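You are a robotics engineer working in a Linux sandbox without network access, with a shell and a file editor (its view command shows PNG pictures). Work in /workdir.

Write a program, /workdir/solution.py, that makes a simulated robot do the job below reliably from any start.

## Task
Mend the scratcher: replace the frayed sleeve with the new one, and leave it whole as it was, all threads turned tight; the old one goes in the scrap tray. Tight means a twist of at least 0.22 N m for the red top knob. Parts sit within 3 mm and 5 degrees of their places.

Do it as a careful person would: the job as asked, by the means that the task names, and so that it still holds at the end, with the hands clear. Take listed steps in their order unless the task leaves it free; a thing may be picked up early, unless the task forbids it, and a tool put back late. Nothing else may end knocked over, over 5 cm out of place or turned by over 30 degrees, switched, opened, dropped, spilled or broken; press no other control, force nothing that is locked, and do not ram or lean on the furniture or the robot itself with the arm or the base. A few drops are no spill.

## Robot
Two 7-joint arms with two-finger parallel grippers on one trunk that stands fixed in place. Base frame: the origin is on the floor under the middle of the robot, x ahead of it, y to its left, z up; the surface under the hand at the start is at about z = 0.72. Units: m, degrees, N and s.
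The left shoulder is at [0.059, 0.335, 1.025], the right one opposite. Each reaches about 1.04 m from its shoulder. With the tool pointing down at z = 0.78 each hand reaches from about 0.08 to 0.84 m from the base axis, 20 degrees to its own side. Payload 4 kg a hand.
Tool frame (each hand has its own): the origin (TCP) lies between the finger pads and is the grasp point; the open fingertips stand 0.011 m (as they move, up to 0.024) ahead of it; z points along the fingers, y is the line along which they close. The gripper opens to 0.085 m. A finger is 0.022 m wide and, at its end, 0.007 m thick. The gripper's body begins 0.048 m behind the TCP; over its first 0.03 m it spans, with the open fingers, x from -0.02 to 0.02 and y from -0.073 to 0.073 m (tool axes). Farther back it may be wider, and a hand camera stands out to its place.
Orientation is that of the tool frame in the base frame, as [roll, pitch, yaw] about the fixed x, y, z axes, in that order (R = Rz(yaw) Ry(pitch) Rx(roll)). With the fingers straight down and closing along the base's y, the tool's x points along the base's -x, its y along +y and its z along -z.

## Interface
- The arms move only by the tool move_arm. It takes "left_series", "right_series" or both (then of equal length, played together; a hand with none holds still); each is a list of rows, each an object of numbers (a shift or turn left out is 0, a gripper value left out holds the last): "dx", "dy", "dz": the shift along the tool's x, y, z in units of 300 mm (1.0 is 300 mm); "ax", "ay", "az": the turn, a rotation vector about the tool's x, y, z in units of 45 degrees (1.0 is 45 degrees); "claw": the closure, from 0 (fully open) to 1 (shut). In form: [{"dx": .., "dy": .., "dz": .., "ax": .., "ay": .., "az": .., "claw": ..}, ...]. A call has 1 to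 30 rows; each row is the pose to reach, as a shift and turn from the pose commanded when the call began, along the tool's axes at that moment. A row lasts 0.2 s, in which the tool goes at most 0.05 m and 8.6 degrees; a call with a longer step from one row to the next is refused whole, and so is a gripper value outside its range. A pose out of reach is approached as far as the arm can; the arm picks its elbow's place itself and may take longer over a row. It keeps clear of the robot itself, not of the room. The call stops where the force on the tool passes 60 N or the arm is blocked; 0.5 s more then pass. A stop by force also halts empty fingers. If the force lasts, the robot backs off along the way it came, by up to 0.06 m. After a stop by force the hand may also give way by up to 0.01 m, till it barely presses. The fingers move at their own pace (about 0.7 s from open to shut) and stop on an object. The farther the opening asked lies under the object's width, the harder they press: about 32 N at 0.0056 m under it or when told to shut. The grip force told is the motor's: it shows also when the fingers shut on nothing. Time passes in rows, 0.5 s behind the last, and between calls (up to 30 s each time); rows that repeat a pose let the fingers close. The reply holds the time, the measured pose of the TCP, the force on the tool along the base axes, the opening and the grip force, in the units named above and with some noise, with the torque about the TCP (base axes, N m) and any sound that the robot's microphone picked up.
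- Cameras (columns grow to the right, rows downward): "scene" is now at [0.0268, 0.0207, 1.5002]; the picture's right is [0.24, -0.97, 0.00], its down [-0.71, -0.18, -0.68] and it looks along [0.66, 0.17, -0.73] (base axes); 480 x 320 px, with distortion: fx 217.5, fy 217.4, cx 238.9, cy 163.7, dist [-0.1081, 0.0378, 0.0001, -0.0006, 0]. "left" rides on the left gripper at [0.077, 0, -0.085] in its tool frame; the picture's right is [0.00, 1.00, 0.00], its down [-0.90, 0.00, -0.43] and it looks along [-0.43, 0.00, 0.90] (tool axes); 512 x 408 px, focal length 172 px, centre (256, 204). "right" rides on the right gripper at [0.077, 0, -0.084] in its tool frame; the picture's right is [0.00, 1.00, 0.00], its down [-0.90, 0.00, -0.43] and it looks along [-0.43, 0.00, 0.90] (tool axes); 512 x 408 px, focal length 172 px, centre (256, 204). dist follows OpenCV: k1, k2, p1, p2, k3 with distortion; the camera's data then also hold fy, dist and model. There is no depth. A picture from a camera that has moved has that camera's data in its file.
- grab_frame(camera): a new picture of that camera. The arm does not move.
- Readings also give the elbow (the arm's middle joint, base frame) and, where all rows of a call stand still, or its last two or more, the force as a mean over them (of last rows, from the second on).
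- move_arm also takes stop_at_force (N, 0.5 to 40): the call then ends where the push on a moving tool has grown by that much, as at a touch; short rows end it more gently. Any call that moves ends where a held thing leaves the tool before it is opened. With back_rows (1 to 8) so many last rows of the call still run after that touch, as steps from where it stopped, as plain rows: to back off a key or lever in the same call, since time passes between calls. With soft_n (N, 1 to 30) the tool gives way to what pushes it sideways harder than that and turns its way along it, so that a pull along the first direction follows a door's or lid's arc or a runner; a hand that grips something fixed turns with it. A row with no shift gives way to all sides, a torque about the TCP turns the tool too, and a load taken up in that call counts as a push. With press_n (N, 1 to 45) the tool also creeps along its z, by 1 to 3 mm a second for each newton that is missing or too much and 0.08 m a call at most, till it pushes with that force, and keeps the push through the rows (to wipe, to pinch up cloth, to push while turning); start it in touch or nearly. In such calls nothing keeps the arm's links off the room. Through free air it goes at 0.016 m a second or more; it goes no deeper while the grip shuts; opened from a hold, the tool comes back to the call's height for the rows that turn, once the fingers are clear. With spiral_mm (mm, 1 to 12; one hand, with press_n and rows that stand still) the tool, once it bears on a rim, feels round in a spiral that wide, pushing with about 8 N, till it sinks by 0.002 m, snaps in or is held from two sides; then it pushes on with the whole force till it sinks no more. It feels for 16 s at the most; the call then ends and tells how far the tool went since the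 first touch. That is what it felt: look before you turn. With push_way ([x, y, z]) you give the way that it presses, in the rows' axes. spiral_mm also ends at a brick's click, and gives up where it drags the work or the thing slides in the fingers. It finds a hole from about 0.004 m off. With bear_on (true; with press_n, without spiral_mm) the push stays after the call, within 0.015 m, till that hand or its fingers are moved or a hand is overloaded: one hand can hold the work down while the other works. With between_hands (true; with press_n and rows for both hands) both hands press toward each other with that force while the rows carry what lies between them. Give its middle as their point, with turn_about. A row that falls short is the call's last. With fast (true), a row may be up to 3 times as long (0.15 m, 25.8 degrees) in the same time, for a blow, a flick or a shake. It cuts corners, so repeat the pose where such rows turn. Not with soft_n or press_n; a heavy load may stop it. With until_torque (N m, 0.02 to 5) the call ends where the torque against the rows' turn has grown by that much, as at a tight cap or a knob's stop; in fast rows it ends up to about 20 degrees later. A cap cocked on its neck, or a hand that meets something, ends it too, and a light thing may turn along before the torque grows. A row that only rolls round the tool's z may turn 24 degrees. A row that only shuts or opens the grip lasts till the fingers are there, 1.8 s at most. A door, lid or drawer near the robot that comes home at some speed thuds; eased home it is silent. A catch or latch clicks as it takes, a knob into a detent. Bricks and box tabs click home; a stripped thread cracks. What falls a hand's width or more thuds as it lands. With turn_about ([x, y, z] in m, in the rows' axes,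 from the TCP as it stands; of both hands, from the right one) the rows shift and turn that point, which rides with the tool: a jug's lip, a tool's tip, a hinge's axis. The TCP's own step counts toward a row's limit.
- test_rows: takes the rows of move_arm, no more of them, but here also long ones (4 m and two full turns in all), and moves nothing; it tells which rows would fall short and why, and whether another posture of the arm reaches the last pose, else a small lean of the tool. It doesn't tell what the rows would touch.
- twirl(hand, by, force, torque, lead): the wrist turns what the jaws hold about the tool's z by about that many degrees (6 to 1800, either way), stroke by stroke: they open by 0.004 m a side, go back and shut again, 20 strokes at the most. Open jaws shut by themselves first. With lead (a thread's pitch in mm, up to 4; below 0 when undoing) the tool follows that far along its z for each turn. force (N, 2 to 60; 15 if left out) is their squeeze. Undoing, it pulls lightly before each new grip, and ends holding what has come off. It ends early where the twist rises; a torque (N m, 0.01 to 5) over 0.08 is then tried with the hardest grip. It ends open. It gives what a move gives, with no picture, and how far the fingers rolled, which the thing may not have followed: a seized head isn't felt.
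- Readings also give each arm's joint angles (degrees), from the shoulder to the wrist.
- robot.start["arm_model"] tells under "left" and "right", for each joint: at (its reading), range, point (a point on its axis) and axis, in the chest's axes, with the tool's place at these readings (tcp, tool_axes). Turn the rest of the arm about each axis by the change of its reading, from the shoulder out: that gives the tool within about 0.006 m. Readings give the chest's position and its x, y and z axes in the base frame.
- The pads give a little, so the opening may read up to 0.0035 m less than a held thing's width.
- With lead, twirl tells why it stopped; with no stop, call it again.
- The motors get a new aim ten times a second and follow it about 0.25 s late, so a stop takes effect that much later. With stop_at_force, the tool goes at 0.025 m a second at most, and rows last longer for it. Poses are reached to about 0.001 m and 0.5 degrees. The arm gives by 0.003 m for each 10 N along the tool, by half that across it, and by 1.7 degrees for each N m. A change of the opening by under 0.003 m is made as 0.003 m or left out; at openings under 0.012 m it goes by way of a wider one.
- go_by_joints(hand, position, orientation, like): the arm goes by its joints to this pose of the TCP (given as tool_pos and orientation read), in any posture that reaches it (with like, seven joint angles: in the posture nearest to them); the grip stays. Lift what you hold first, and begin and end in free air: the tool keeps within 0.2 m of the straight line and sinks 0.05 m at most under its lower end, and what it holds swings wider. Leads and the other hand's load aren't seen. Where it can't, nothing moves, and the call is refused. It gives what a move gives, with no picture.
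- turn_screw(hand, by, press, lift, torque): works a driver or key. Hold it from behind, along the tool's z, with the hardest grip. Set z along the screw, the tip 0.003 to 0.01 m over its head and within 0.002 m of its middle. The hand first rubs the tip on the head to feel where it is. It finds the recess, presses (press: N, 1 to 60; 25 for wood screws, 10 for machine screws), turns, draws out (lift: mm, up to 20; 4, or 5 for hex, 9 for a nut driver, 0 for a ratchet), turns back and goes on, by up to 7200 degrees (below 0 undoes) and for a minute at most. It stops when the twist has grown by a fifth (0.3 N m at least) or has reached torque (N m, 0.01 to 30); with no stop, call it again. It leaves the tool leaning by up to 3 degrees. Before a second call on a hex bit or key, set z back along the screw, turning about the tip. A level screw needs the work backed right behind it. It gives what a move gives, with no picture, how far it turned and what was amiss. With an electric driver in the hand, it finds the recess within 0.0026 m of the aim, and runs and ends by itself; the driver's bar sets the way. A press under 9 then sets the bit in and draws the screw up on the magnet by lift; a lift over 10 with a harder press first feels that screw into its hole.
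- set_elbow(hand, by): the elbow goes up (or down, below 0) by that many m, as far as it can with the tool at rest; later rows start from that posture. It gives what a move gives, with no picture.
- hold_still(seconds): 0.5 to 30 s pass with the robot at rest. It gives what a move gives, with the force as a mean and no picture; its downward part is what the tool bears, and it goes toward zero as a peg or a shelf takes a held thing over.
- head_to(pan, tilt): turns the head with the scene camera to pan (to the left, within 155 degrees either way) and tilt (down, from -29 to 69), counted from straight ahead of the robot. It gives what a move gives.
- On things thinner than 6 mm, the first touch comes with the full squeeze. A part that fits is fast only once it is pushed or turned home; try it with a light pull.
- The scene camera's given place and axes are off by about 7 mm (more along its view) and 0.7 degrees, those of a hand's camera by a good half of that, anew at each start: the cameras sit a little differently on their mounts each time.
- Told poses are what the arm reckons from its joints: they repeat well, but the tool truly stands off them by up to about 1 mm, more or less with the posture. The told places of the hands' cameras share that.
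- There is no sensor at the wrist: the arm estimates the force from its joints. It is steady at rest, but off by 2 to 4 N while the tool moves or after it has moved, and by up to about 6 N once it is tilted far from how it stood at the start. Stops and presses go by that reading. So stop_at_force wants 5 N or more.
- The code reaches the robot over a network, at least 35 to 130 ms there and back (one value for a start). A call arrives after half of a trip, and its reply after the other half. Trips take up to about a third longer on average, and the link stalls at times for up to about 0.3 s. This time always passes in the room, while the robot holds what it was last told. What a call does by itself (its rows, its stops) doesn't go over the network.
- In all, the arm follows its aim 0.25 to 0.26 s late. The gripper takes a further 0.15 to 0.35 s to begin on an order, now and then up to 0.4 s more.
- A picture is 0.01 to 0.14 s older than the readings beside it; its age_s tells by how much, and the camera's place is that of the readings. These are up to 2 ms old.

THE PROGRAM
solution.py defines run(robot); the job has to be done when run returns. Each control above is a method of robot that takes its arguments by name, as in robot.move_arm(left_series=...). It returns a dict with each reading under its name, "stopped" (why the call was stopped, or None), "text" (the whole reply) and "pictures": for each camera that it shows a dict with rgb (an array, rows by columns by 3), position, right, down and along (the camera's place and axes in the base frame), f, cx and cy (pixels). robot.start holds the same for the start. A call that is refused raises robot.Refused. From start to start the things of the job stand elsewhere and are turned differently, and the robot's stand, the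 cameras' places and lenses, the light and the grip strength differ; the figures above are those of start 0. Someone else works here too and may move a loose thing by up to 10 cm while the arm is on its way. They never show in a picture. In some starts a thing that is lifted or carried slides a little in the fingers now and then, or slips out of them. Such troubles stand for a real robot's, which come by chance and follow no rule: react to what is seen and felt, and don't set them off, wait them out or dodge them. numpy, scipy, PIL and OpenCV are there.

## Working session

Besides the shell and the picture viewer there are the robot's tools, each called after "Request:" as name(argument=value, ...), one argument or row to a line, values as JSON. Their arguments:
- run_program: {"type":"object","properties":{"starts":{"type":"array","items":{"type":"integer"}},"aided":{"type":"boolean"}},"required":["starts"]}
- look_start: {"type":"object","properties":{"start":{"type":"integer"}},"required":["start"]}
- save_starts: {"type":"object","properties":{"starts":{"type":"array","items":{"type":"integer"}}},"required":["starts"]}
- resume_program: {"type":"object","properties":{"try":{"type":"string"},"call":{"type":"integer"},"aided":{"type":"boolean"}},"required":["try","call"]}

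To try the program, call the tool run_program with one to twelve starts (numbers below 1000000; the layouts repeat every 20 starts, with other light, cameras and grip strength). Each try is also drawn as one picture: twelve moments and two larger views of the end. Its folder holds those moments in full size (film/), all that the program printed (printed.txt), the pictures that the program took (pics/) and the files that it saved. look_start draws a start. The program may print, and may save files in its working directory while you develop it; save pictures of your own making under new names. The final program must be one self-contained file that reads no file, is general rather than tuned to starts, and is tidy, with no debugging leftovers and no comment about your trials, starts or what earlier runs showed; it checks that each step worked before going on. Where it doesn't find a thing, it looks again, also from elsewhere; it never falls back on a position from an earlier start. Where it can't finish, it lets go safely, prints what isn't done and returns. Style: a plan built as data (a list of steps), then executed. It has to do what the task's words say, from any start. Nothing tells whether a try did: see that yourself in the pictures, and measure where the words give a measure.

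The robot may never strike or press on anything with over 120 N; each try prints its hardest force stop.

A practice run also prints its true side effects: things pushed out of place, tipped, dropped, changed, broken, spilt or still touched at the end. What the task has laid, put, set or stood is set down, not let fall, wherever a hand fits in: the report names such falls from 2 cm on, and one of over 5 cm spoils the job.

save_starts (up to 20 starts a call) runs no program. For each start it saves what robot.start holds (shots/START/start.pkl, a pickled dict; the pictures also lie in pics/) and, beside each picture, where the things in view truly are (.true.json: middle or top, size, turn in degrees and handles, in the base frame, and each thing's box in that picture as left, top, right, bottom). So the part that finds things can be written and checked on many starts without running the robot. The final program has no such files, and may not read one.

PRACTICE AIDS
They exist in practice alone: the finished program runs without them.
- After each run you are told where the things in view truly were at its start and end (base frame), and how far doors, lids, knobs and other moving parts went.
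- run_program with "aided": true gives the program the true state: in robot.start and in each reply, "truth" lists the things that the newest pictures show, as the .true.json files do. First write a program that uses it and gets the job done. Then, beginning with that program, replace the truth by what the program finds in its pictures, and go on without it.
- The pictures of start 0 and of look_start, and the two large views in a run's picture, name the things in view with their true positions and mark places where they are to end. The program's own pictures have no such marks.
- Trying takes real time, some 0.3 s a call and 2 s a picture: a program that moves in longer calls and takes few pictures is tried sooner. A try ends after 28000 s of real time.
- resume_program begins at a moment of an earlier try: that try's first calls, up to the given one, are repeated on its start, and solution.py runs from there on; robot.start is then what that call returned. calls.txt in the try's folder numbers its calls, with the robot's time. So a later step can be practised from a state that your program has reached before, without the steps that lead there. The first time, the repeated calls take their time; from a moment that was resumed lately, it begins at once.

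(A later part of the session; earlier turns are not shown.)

Request:
resume_program(
  try="019_start19",
  call=20,
  aided=true,
)

```text
start 19: the program ran to its end; ended at 203 s after 225 calls; force stops 0; side effects: claw knob is still touched; picture: runs/020_start19/film.png
truly, at the start (base frame, m): scratcher base middle [0.682, -0.061, 0.822], turned -13.0 degrees; new sleeve middle [0.755, -0.272, 0.759], turned 109.0 degrees; wooden collar middle [0.682, -0.061, 0.827], turned -13.0 degrees; blue sleeve middle [0.682, -0.061, 0.873], turned -13.0 degrees; red top knob middle [0.682, -0.061, 0.932], turned -13.0 degrees; frayed sleeve middle [0.682, -0.061, 0.781], turned -13.0 degrees; claw scrap top [0.64, 0.36, 0.724], turned -90.0 degrees
truly, at the end (base frame, m): scratcher base middle [0.682, -0.061, 0.822], turned -13.0 degrees; new sleeve middle [0.755, -0.272, 0.759], turned 109.0 degrees; wooden collar middle [0.682, -0.061, 0.827], turned -13.0 degrees; blue sleeve middle [0.682, -0.061, 0.873], turned -13.0 degrees; red top knob middle [0.682, -0.061, 0.932], turned 43.0 degrees; frayed sleeve middle [0.682, -0.061, 0.781], turned -13.0 degrees; claw scrap top [0.64, 0.36, 0.724], turned -90.0 degrees; scrap tray middle [0.64, 0.36, 0.737], turned -90.0 degrees
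, 0.36, 0.41, 0.33] rel -13.0 base -13.0 w 0.0472 F [ 1.6  3.  -0.6]
open ccw [-0.08, -0.06, -0.02]
ccw [-0.24, -0.55, -0.43, -0.33, -0.44] rel -5.0 base -13.0 w 0.0464 F [1.8 3.1 1.1]
ccw [-0.22, -0.31, -0.17, -0.07, -0.09] rel 8.0 base -13.0 w 0.0464 F [1.  3.4 0.5]
ccw [-0.1, -0.11, -0.09, -0.09, -0.15] rel 20.0 base -13.0 w 0.0464 F [3.3 2.2 0.4]
ccw [-0.11, -0.23, -0.21, -0.1, -0.13] rel 33.0 base -13.0 w 0.0464 F [ 2.8  2.6 -0.3]
ccw [-0.15, -0.26, -0.19, -0.08, -0.16] rel 46.0 base -13.0 w 0.0464 F [2.9 3.1 0.1]
tilt 35 rel 46.0 base -13.0 w 0.064 F [-2.3 -0.4  1.7]
open cw [-0.38, -0.36, -0.13, -0.38, -0.26]
cw [-0.29, -0.28, -0.29, -0.18, -0.11] rel 34.0 base -13.0 w 0.0472 F [ 2.2 -0.7  0. ]
cw [-0.37, -0.02, -0.07, -0.19, -0.22] rel 22.0 base -13.0 w 0.0467 F [ 0.7 -3.   0.7]
cw [-0.1, -0.06, 0.11, 0.1, 0.04] rel 12.0 base -13.0 w 0.0464 F [ 1.4 -1.9  0.5]
cw [0.17, 0.2, -0.02, 0.06, 0.42] rel 2.0 base -13.0 w 0.0464 F [ 0.3 -2.5 -0.1]
cw [0.03, 0.04, 0.28, 0.37, 0.25] rel -9.0 base -13.0 w 0.0464 F [-0.6 -2.8 -0.2]
open ccw [-0.13, -0.06, -0.03]
ccw [-0.44, -0.49, -0.27, -0.32, -0.23] rel 4.0 base -13.0 w 0.0467 F [-0.4  0.2  0.5]
ccw [-0.16, -0.08, -0.13, -0.29, -0.42] rel 16.0 base -13.0 w 0.0467 F [-1.1 -0.6 -0.9]
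ccw [-0.26, -0.25, -0.27, -0.37, -0.44] rel 29.0 base -13.0 w 0.0467 F [-1.6 -1.5  0.6]
ccw [-0.4, -0.44, -0.42, -0.41, -0.4] rel 41.0 base -13.0 w 0.0467 F [-1.9 -1.5  0.2]
ccw [-0.36, -0.26, -0.26, -0.36, -0.23] rel 55.0 base -13.0 w 0.0467 F [-1.1 -4.   0.5]
tilt 15 rel 55.0 base -13.0 w 0.0643 F [-0.7 -0.8  1.1]
open cw [-0.12, -0.31, -0.02, -0.11, -0.1]
cw [-0.27, -0.23, -0.3, -0.18, -0.04] rel 42.0 base -13.0 w 0.0467 F [ 0.3 -0.3  0.7]
cw [-0.1, -0.16, -0.25, -0.25, -0.11] rel 30.0 base -13.0 w 0.0467 F [-1.4  0.8  1.2]
cw [-0.23, -0.15, -0.01, -0.24, -0.16] rel 17.0 base -13.0 w 0.0467 F [-0.2 -0.2  0.8]
cw [-0.11, 0.12, -0.28, 0.04, 0.23] rel 5.0 base -13.0 w 0.0464 F [-0.3 -1.  -0.3]
cw [0.3, 0.3, 0.32, 0.25, 0.12] rel -7.0 base -13.0 w 0.0464 F [-1.7 -1.2  2.1]
open ccw [-0.04, 0.03, -0.14]
ccw [-0.44, -0.11, -0.32, -0.34, -0.28] rel 5.0 base -13.0 w 0.0464 F [ 0.1 -0.6 -0.2]
ccw [-0.3, -0.39, -0.27, -0.13, -0.14] rel 18.0 base -13.0 w 0.0464 F [-0.2 -1.   0.6]
ccw [-0.06, -0.06, -0.21, -0.22, -0.09] rel 31.0 base -13.0 w 0.0464 F [ 0.4 -1.9  0.4]
ccw [-0.14, -0.18, -0.25, -0.16, -0.15] rel 43.0 base -13.0 w 0.0464 F [-1.5 -1.5  0.8]
ccw [-0.31, -0.18, -0.11, -0.08, -0.21] rel 56.0 base -13.0 w 0.0464 F [-1.2 -2.2  1.7]
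```

```bash
cd /workdir && ls dev dev/src runs | head -100 && cat dev/src/a_head.py
```

```text
dev:
build.sh
e1.py
e10.py
e11.py
e2.py
e3.py
e4.py
e5.py
e6.py
e7.py
e8.py
e9.py
exp_torque.py
hooks.py
kin.py
lg.sh
lib0.py
line.py
main.py
mont.py
quiet.sh
show.py
src
t1.py
t2.py
t3.py
t4.py
t_cal.py
t_head.py
t_map.py
turns.py
v.py

dev/src:
a_head.py
b_vision.py
c_arm.py
d_scene.py
e_job.py

runs:
002_start0
003_start0
004_start0
005_start0
006_start0
007_start0
008_start0
009_start0
010_start0
011_start0
012_start0
013_start0
014_start0
015_start0
015_start12
015_start7
016_start0
016_start12
016_start19
016_start7
017_start0
017_start1
017_start12
017_start19
017_start2
017_start3
018_start2
019_start12
019_start19
019_start3
019_start5
019_start7
019_start9
020_start19
"""Mend the scratcher: swap its frayed sleeve for the new one and screw the knob tight again.

The head camera maps the table; the hand cameras, calibrated on the red knob, measure each
part just before it is taken and again in the fingers. PLAN, at the end, lists the steps.
Lengths are in metres and angles in degrees, in the robot's base frame.
"""
from dataclasses import dataclass, field

import cv2
import numpy as np
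from scipy.optimize import least_squares
from scipy.spatial.transform import Rotation

UP = np.array([0.0, 0.0, 1.0])

# Sizes and heights of the things of the job.
TABLE = 0.72
PLATE_HALF, PLATE_TOP = 0.11, TABLE + 0.022
POST_TOP, STUD_TOP = TABLE + 0.192, TABLE + 0.204
POST_RADIUS, BORE = 0.008, 0.0095
FLAT_RADIUS = 0.0187
TRAY_HALF, TRAY_FLOOR, TRAY_RIM = (0.075, 0.065), TABLE + 0.004, TABLE + 0.035
PITCH, THREAD_TURNS, TIGHT = 0.00125, 6.4, 0.22


@dataclass(eq=False)
class Part:
    """A loose part of the scratcher. The knob's centre is that of its ball."""
    name: str
    colour: str
    radius: float
    below: float  # from the centre to the underside
    above: float  # from the centre to the top
    seat: float  # height of the centre on the post
    place: str = 'post'  # 'post', 'table', 'hand', 'tray' or 'unknown'
    centre: np.ndarray = None
    axis: np.ndarray = field(default_factory=UP.copy)

    @property
    def is_ball(self):
        return self.colour == 'red'

    def depth(self, axis):
        """How far the part reaches below its centre when its axis points this way."""
        lean = np.radians(lean_of(axis))
        if self.is_ball:
            return self.radius if lean > 0.7 else self.below * np.cos(lean) + FLAT_RADIUS * np.sin(lean)
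        return self.below * abs(np.cos(lean)) + self.radius * np.sin(lean)


@dataclass
class Sighting:
    centre: np.ndarray
    axis: np.ndarray
    score: float


def make_parts():
    return {
        'knob': Part('red knob', 'red', 0.024, 0.015, 0.024, POST_TOP + 0.015),
        'blue': Part('blue sleeve', 'blue', 0.028, 0.039, 0.039, PLATE_TOP + 0.131),
        'collar': Part('wooden collar', 'wood', 0.0295, 0.007, 0.007, PLATE_TOP + 0.085),
        'frayed': Part('frayed sleeve', 'brown', 0.028, 0.039, 0.039, PLATE_TOP + 0.039),
        'new': Part('new sleeve', 'beige', 0.028, 0.039, 0.039, PLATE_TOP + 0.039, 'unknown'),
    }


class Trouble(Exception):
    """A step did not work out; it may be tried again."""


# ---------------------------------------------------------------- geometry

def norm(vectors):
    return np.linalg.norm(vectors, axis=-1)


def unit(vectors):
    return vectors / np.maximum(norm(vectors), 1e-12)[..., None]


def at_height(point, z):
    return np.array([point[0], point[1], z])


def level(heading):
    """The horizontal unit vector with this heading (or one for each of several)."""
    angle = np.radians(heading)
    return np.stack([np.cos(angle), np.sin(angle), np.zeros_like(angle)], axis=-1)


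def heading_of(vector):
    return np.degrees(np.arctan2(vector[1], vector[0]))


def wrap(angle):
    return (angle + 180) % 360 - 180


def lean_of(axis):
    return np.degrees(np.arccos(np.clip(axis[2], -1, 1)))


def turn_between(start, end):
    """The shortest rotation that takes one unit vector to another."""
    about = np.cross(start, end) + [1e-9, 0, 0]
    return Rotation.from_rotvec(unit(about) * np.arctan2(norm(about), start @ end))


def attitude(heading, tilt, roll=0.0):
    """The tool pointing down, tilted towards the heading; with no roll its camera is on top."""
    return Rotation.from_euler('ZYZ', [heading, 180 - tilt, 180 + roll], degrees=True)
```

```bash
cd /workdir && cat dev/src/b_vision.py
```

```text
# ---------------------------------------------------------------- pictures

class View:
    """A picture and its camera's pose.

    `mount` corrects the camera: a shift, a turn, and how much its blur shrinks outlines.
    """

    def __init__(self, picture, mount=np.zeros(7)):
        told = np.array([picture['right'], picture['down'], picture['along']], float)
        self.picture, self.shrink = picture, mount[6]
        self.axes = Rotation.from_rotvec(mount[3:6]).as_matrix() @ told
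        self.eye = np.array(picture['position'], float) + mount[:3] @ told
        self.focal = np.array([picture['f'], picture.get('fy', picture['f'])], float)
        self.middle = np.array([picture['cx'], picture['cy']], float) - 0.5
        self.k1, self.k2 = picture.get('dist', (0.0, 0.0))[:2]

        rgb = picture['rgb'].astype(np.float32)
        red, green, blue = np.moveaxis(np.log(cv2.GaussianBlur(rgb, (0, 0), 0.7) + 12), -1, 0)
        self.tone = np.dstack([red - green, red - blue, green])  # redness, warmth, brightness
        self.wood = self._table_tone()
        mixed = rgb @ np.float32([[0.25, 1, 0], [0.25, -1, 1], [0.25, 0, -1]])
        self.mixed = cv2.GaussianBlur(mixed, (0, 0), 0.6) * np.float32(170 / np.exp(self.wood[2]))
        self.clear = self._unhidden()

    def _table_tone(self):
        """The tone of the wood: of all that lies about the table's middle it is the warmest."""
        tones = Grid(np.array([0.55, 0.0, TABLE]), 0.4, 0.01).read(self, self.tone).reshape(-1, 3)
        tones = tones[(tones[:, 2] > 2) & (tones[:, 0] < 0.65)]
        if len(tones) < 50:
            tones = self.tone.reshape(-1, 3)
        return np.median(tones[tones[:, 1] > np.percentile(tones[:, 1], 92) - 0.3], axis=0)

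    def _unhidden(self):
        """Zero on the black gripper, which reaches in from the picture's lower edge."""
        redness, warmth, light = np.moveaxis(self.tone - self.wood, -1, 0)
        dark = ((light < -0.8) & (warmth < -0.35) & (redness > -0.55) & (redness < 0.1)).astype(np.uint8)
        _, labels = cv2.connectedComponents(cv2.morphologyEx(dark, cv2.MORPH_OPEN, np.ones((3, 3))))
        gripper = np.isin(labels, labels[-1][labels[-1] > 0]).astype(np.uint8)
        return 1 - cv2.dilate(gripper, np.ones((5, 5))).astype(np.float32)

    def _bend(self, flat):
        square = np.minimum(np.sum(flat ** 2, axis=-1, keepdims=True), 3.0)
        return 1 + self.k1 * square + self.k2 * square ** 2

    def pixels(self, points):
        seen = (points - self.eye) @ self.axes.T
        flat = seen[..., :2] / np.maximum(seen[..., 2:], 1e-3)
        return flat * self._bend(flat) * self.focal + self.middle

    def rays(self, pixels):
        flat = bent = (np.asarray(pixels, float) - self.middle) / self.focal
        for _ in range(8):
            flat = bent / self._bend(flat)
        return unit(np.concatenate([flat, np.ones_like(flat[..., :1])], axis=-1)) @ self.axes

    @staticmethod
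    def sample(image, pixels, how=cv2.INTER_LINEAR):
        grid = np.clip(pixels, -1e4, 1e4).astype(np.float32)
        return cv2.remap(image, grid if grid.ndim == 3 else grid[None], None, how).reshape(
            grid.shape[:-1] + image.shape[2:])

    def colour(self, name):
        """How well each pixel matches a colour, from 0 to 1, judged against the table's wood."""
        redness, warmth, light = np.moveaxis(self.tone - self.wood, -1, 0)
        margins = {
            'red': [redness - 0.42],
            'blue': [-warmth - 1.15, -redness - 0.45],
            'green': [-redness - 0.6, warmth - redness + 0.3],
            'grey': [-warmth - 0.4],
            'wood': [0.35 - abs(redness), 0.5 - abs(warmth)],
            'brown': [0.3 - abs(redness), 0.55 - abs(warmth), -light - 0.3],
            'beige': [0.02 - redness, redness + 0.4, 0.45 - abs(warmth), light + 0.45],
        }[name]
        return np.clip(np.min(margins, axis=0) / 0.2 + 0.5, 0, 1).astype(np.float32)

    def edges(self, points, tangents, reach):
        """For points of an outline: the nearby edge's pixel, its normal, and two flags."""
        pixels = self.pixels(points)
        along = unit(self.pixels(points + 1e-4 * tangents) - pixels)
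        normal = along[:, ::-1] * [1, -1]
        steps = np.arange(-reach - 1, reach + 1.01, 0.5)
        probes = pixels[:, None] + steps[:, None] * normal[:, None]
        profile = sum(self.sample(self.mixed, probes + side * along[:, None], cv2.INTER_CUBIC)
                      for side in (-1, 0, 1)) / 3
        slope = norm(profile[:, 2:] - profile[:, :-2])
        before, here, after = slope[:, :-2], slope[:, 1:-1], slope[:, 2:]
        peaks = here * (here > before) * (here >= after) * np.exp(-(steps[2:-2] / reach) ** 2)
        pick = np.arange(len(points)), peaks.argmax(axis=1)
        curve = np.minimum(before[pick] - 2 * here[pick] + after[pick], -1e-6)
        shift = steps[2:-2][pick[1]] + 0.25 * (before[pick] - after[pick]) / curve
        found = pixels + np.clip(shift, -reach, reach)[:, None] * normal
        visible = self.sample(self.clear, pixels) > 0.99
        return found, normal, visible, visible & (peaks[pick] > 4) & (self.sample(self.clear, found) > 0.99)


def anywhere(_points):
    return True


class Grid:
    """A square of cells on a horizontal plane, for looking at a picture as from above."""

    def __init__(self, middle, half, cell):
        ticks = np.arange(-round(half / cell), round(half / cell) + 1) * cell
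        self.cell = cell
        self.offsets = np.stack(np.meshgrid(ticks, ticks, [0.0], indexing='ij'), axis=-1)[:, :, 0]
        self.points = self.offsets + middle

    def read(self, view, image):
        return view.sample(image, view.pixels(self.points))

    def best(self, score, within, allowed=anywhere):
        """The highest score no farther than `within` from the middle, and its place."""
        score = np.where((norm(self.offsets) <= within) & allowed(self.points), score, -1.0)
        index = np.unravel_index(score.argmax(), score.shape)
        return score[index], self.points[index]


def correlate(image, kernel):
    return cv2.filter2D(image.astype(np.float32), -1, kernel.astype(np.float32),
                        borderType=cv2.BORDER_CONSTANT)


# ---------------------------------------------------------------- outlines and their fit

def arc(radius, z, angles):
    return level(angles) * radius + z * UP, level(angles + 90)


def segment(start, end, count):
    return np.linspace(start, end, count), np.tile(unit(end - start), (count, 1))


def joined(pieces):
    return [np.concatenate(column) for column in zip(*pieces)]


def plate_outline(eye):
    """The base plate's silhouette as seen from `eye`, in the plate's own axes."""
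    pieces = []
    for side in (0, 90, 180, 270):
        facing = eye @ level(side) > PLATE_HALF
        middle = level(side) * (PLATE_HALF - 0.0005) + UP * (TABLE - PLATE_TOP + 0.001 if facing else -0.0005)
        half = level(side + 90) * (PLATE_HALF - 0.012)
        pieces.append(segment(middle - half, middle + half, 40))
    return joined(pieces)


def part_outline(part, eye):
    """The edges that a part shows to `eye`, in the part's own axes."""
    circle = np.arange(0.0, 360.0, 6.0)
    if part.is_ball:
        sine = part.radius / norm(eye)
        facing = turn_between(UP, unit(eye))
        points, tangents = map(facing.apply, arc(part.radius * np.sqrt(1 - sine ** 2), part.radius * sine, circle))
        kept = points[:, 2] > -part.below
        return points[kept], tangents[kept]
    pieces = []
    spread = np.degrees(np.arccos(min(1.0, part.radius / max(norm(eye[:2]), 1e-6))))
    for z in (part.above, -part.below):
        if eye[2] / z > 1:
            pieces += [arc(part.radius, z, circle), arc(BORE, z - 0.0005 * np.sign(z), circle[::2])]
        elif spread > 10:
            pieces.append(arc(part.radius, z, heading_of(eye) + np.arange(4 - spread, spread, 6.0)))
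    if spread > 10:
        for side in (-spread, spread):
            foot = level(heading_of(eye) + side) * part.radius
            pieces.append(segment(foot - UP * part.below * 0.9, foot + UP * part.above * 0.9, int(part.above * 300)))
    return joined(pieces)


def fit_outline(view, outline, centre, turn, spread, reaches):
    """Move an outline onto the picture's edges.

    `spread` tells how unsure the three shifts and three turns are. Returns the centre, the
    rotation and the share of the visible outline that lies on an edge.
    """
    spread = np.array(spread, float) * np.repeat([1, np.pi / 180], 3)

    def pose(x):
        return centre + x[:3] * spread[:3], Rotation.from_rotvec(x[3:] * spread[3:]) * turn

    def misses(x):
        middle, rotation = pose(x)
        return np.sum((view.pixels(middle + rotation.apply(points[good])) - found[good]) * normal[good], axis=1)

    x = np.zeros(6)
    for reach in reaches:
        middle, rotation = pose(x)
        points, tangents = outline(rotation.inv().apply(view.eye - middle))
        found, normal, visible, good = view.edges(middle + rotation.apply(points), rotation.apply(tangents), reach)
        if good.sum() < 15:
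            return centre, turn, 0.0
        for _ in range(3):
            weight = 1 / np.sqrt(1 + (misses(x) / (0.2 * reach)) ** 2)
            x = least_squares(lambda y: np.concatenate([weight * misses(y), y]), x, method='lm').x
    return (*pose(x), np.sum(abs(misses(x)) < 0.8) / max(visible.sum(), 0.4 * len(points)))


def fit_part(view, part, centre, axis, spread, reaches=(4, 3, 2, 2)):
    centre, turn, share = fit_outline(view, lambda eye: part_outline(part, eye), centre,
                                      turn_between(UP, axis), spread, reaches)
    return centre, turn.apply(UP), share


# ---------------------------------------------------------------- finding things

def find_slab(view, colour, half, middle, within, allowed=anywhere):
    """Rectangles of this colour that stand out from the table, best first: score, centre, heading."""
    margin = 1.42 * max(half) + 0.025
    grid = Grid(middle, within + margin, min(0.005, max(half) / 12))
    clear = grid.read(view, view.clear)
    contrast = grid.read(view, view.colour(colour)) * clear + 0.5 * (1 - clear)
    cells = Grid(np.zeros(3), margin, grid.cell).offsets
    matches = []
    for heading in np.arange(0, 90, 5.0) if half[0] == half[1] else np.arange(0, 180, 10.0):
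        outside = np.maximum(abs(cells @ level(heading)) - half[0], abs(cells @ level(heading + 90)) - half[1])
        inner, outer = (outside < 0) & (outside > -0.02), (outside > 0) & (outside < 0.02)
        score = correlate(contrast, inner / inner.sum() - outer / outer.sum())
        matches.append((*grid.best(score, within, allowed), heading))
    return sorted(matches, key=lambda match: -match[0])


def find_plate(view, near, within):
    """The centre of the base plate's top, where the post stands, and the plate's heading."""
    score, centre, heading = find_slab(view, 'grey', (PLATE_HALF, PLATE_HALF),
                                       at_height(near, PLATE_TOP - 0.008), within)[0]
    centre, turn, share = fit_outline(view, plate_outline, at_height(centre, PLATE_TOP),
                                      Rotation.from_euler('z', heading, degrees=True),
                                      (0.02, 0.02, 0, 0, 0, 8), (8, 5, 3, 2))
    return (centre, heading_of(turn.apply([1.0, 0, 0])), score, share) if score > 0.3 and share > 0.4 else None


def find_tray(view, near, within):
    """The centre of the scrap tray's floor, and the tray's heading."""
    score, centre, heading = find_slab(view, 'green', TRAY_HALF, at_height(near, TRAY_RIM - 0.005), within)[0]
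    return (at_height(centre, TRAY_FLOOR), heading, score) if score > 0.35 else None


def red_outlines(view):
    """The rays along the outline of each red patch."""
    red = (view.colour('red') > 0.5).astype(np.uint8)
    contours = cv2.findContours(red, cv2.RETR_EXTERNAL, cv2.CHAIN_APPROX_NONE)[0]
    return [view.rays(contour[:, 0]) for contour in contours if cv2.contourArea(contour) > 60]


def find_ball(view, knob, near, within, allowed=anywhere):
    """The red ball nearest to a place, ranged by the size of its outline."""
    balls = []
    for rays in red_outlines(view):
        weight = np.ones(len(rays))
        for _ in range(10):  # the rays that graze a ball form a cone; cuts lie inside it
            cone = np.linalg.lstsq(rays * weight[:, None], weight, rcond=None)[0]
            opening = np.arccos(min(0.999999, 1 / norm(cone)))
            inside = (opening - np.arccos(np.clip(rays @ unit(cone), -1, 1))) / opening
            weight = 1 / (1 + (np.maximum(inside, 0) / 0.03) ** 2)
        centre = view.eye + unit(cone) * knob.radius / np.sin(opening + 0.3 / view.focal[0])
        if norm(centre - near) > within + 0.15 * norm(centre - view.eye):
            continue
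        centre, _, share = fit_part(view, knob, centre, unit(view.eye - centre), (0.02, 0.02, 0.02, 0, 0, 0))
        centre = centre + (centre - view.eye) * view.shrink * norm(centre - view.eye)
        if share > 0.45 and allowed(centre):
            balls.append(Sighting(centre, knob.axis, share))
    return min(balls, key=lambda ball: norm(ball.centre - near), default=None)


def knob_pose(views, knob, near):
    """Centre and axis of the knob, from how its flat cuts its outline and where its hole shows."""
    seen = [(view, ball.centre) for view in views for ball in [find_ball(view, knob, near, 0.025)] if ball]
    if len(seen) < 2:
        return None
    across = [np.eye(3) - np.outer(*[unit(centre - view.eye)] * 2) * 0.98 for view, centre in seen]
    centre = np.linalg.solve(sum(across), sum(flat @ each for flat, (_, each) in zip(across, seen)))
    heights = np.linspace(1, -1, 1500)
    axes = level(137.5 * np.arange(1500)) * np.sqrt(1 - heights ** 2)[:, None] + heights[:, None] * UP
    cost = np.zeros(len(axes))
    for view, _ in seen:
        sight, distance = unit(centre - view.eye), norm(centre - view.eye)
        sine = knob.radius / distance
        normals = turn_between(UP, sight).apply(level(np.arange(0, 360, 10.0)) * np.sqrt(1 - sine ** 2) - UP * sine)
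        rays = min(red_outlines(view), key=lambda each: norm(unit(each.mean(axis=0)) - sight))
        cut = -np.max(rays @ normals.T, axis=0) * distance
        cut -= np.percentile(cut, 35)
        facing = -axes @ normals.T
        rim = knob.below * facing + FLAT_RADIUS * np.sqrt(np.maximum(1 - facing ** 2, 0))
        expected = np.where(facing > knob.below / knob.radius, knob.radius - rim, 0)
        visible = view.sample(view.clear, view.pixels(centre + normals * knob.radius)) > 0.99
        cost += np.mean(np.log1p(((cut - expected) / 0.0012) ** 2) * visible, axis=1)
        red = view.sample(view.tone[..., 0] + view.tone[..., 2], view.pixels(centre - axes * knob.below))
        dark = np.clip((np.median(red) - red - 0.25) / 0.5, 0, 1)
        cost += (0.35 - dark) * np.clip(axes @ sight - 0.3, 0, 0.3)
    return Sighting(centre, axes[cost.argmin()], -cost.min() / len(seen))


def edge_directions(view, grid):
    """Edge directions on the grid as complex numbers of doubled angle, up to 1 in size."""
    image = grid.read(view, view.mixed)
    along_x, along_y = np.gradient(cv2.GaussianBlur(image, (0, 0), 0.6), axis=(0, 1))
    doubled = np.sum((along_x + 1j * along_y) ** 2, axis=-1)
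    return doubled / (abs(doubled) + 12) * grid.read(view, view.clear)


def find_standing(view, part, near, within, allowed=anywhere):
    """A sleeve or collar that stands upright at the height of `near`, by the rings of its top."""
    distance = norm(view.eye - near - UP * part.above)
    grid = Grid(near + UP * part.above, within + 0.04, np.clip(distance / 180, 0.001, 0.0022))
    directions = edge_directions(view, grid)
    cells = Grid(np.zeros(3), 0.035, grid.cell).offsets
    radius, radial = norm(cells), np.exp(2j * np.arctan2(cells[..., 1], cells[..., 0]))
    bands = [np.exp(-((radius - size) / (0.8 * grid.cell)) ** 2) for size in (part.radius, BORE)]
    kernel = radial * sum(band / band.sum() for band in bands) / 2
    rings = correlate(directions.real, kernel.real) + correlate(directions.imag, kernel.imag)
    face = (radius > BORE + 0.003) & (radius < part.radius - 0.003)
    colour = correlate(grid.read(view, view.colour('blue' if part.colour == 'blue' else 'wood')), face / face.sum())
    score, top = grid.best(rings * np.minimum(1, 2 * colour), within, allowed)
    centre, _, share = fit_part(view, part, top - UP * part.above, UP, (0.004, 0.004, 0.0003, 0, 0, 0), (3, 2, 2))
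    return Sighting(centre, UP, score) if score > 0.25 and share > 0.3 else None


def find_lying(view, part, near, within, allowed=anywhere):
    """A sleeve that lies on its side with its axis at about the height of `near`."""
    matches = find_slab(view, part.colour, (part.above, part.radius), near, within, allowed)
    fits = [Sighting(*fit_part(view, part, centre, level(heading), (0.006, 0.006, 0.003, 4, 4, 15), (6, 4, 3, 2, 2)))
            for score, centre, heading in matches[:5] if score > 0.2]
    return max((fit for fit in fits if fit.score > 0.4), key=lambda fit: fit.score, default=None)


def fit_mount(sightings, height):
    """A hand camera's corrections from (view, centre of the ball as seen) pairs.

    Also returns the ball's centre, and the worst disagreement that is left among the views.
    """
    def misses(x):
        rows = []
        for view, seen in sightings:
            local = view.axes @ (seen - view.eye)
            miss = Rotation.from_rotvec(x[3:6]).apply(view.axes @ (x[7:] - view.eye) - x[:3])
            miss -= local * (1 + x[6] * norm(local))
            rows.append(miss - 0.6 * (miss @ unit(local)) * unit(local))  # the range counts for less
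        return np.array(rows)

    def costs(x):
        return np.concatenate([misses(x).ravel() / 0.0004, x[:3] / 0.004, x[3:6] / 0.007,
                               [x[6] / 0.15, (x[9] - height) / 0.0007]])

    x = least_squares(costs, np.concatenate([np.zeros(7), sightings[0][1]]), method='lm').x
    return x[:7], x[7:], norm(misses(x)).max()
```

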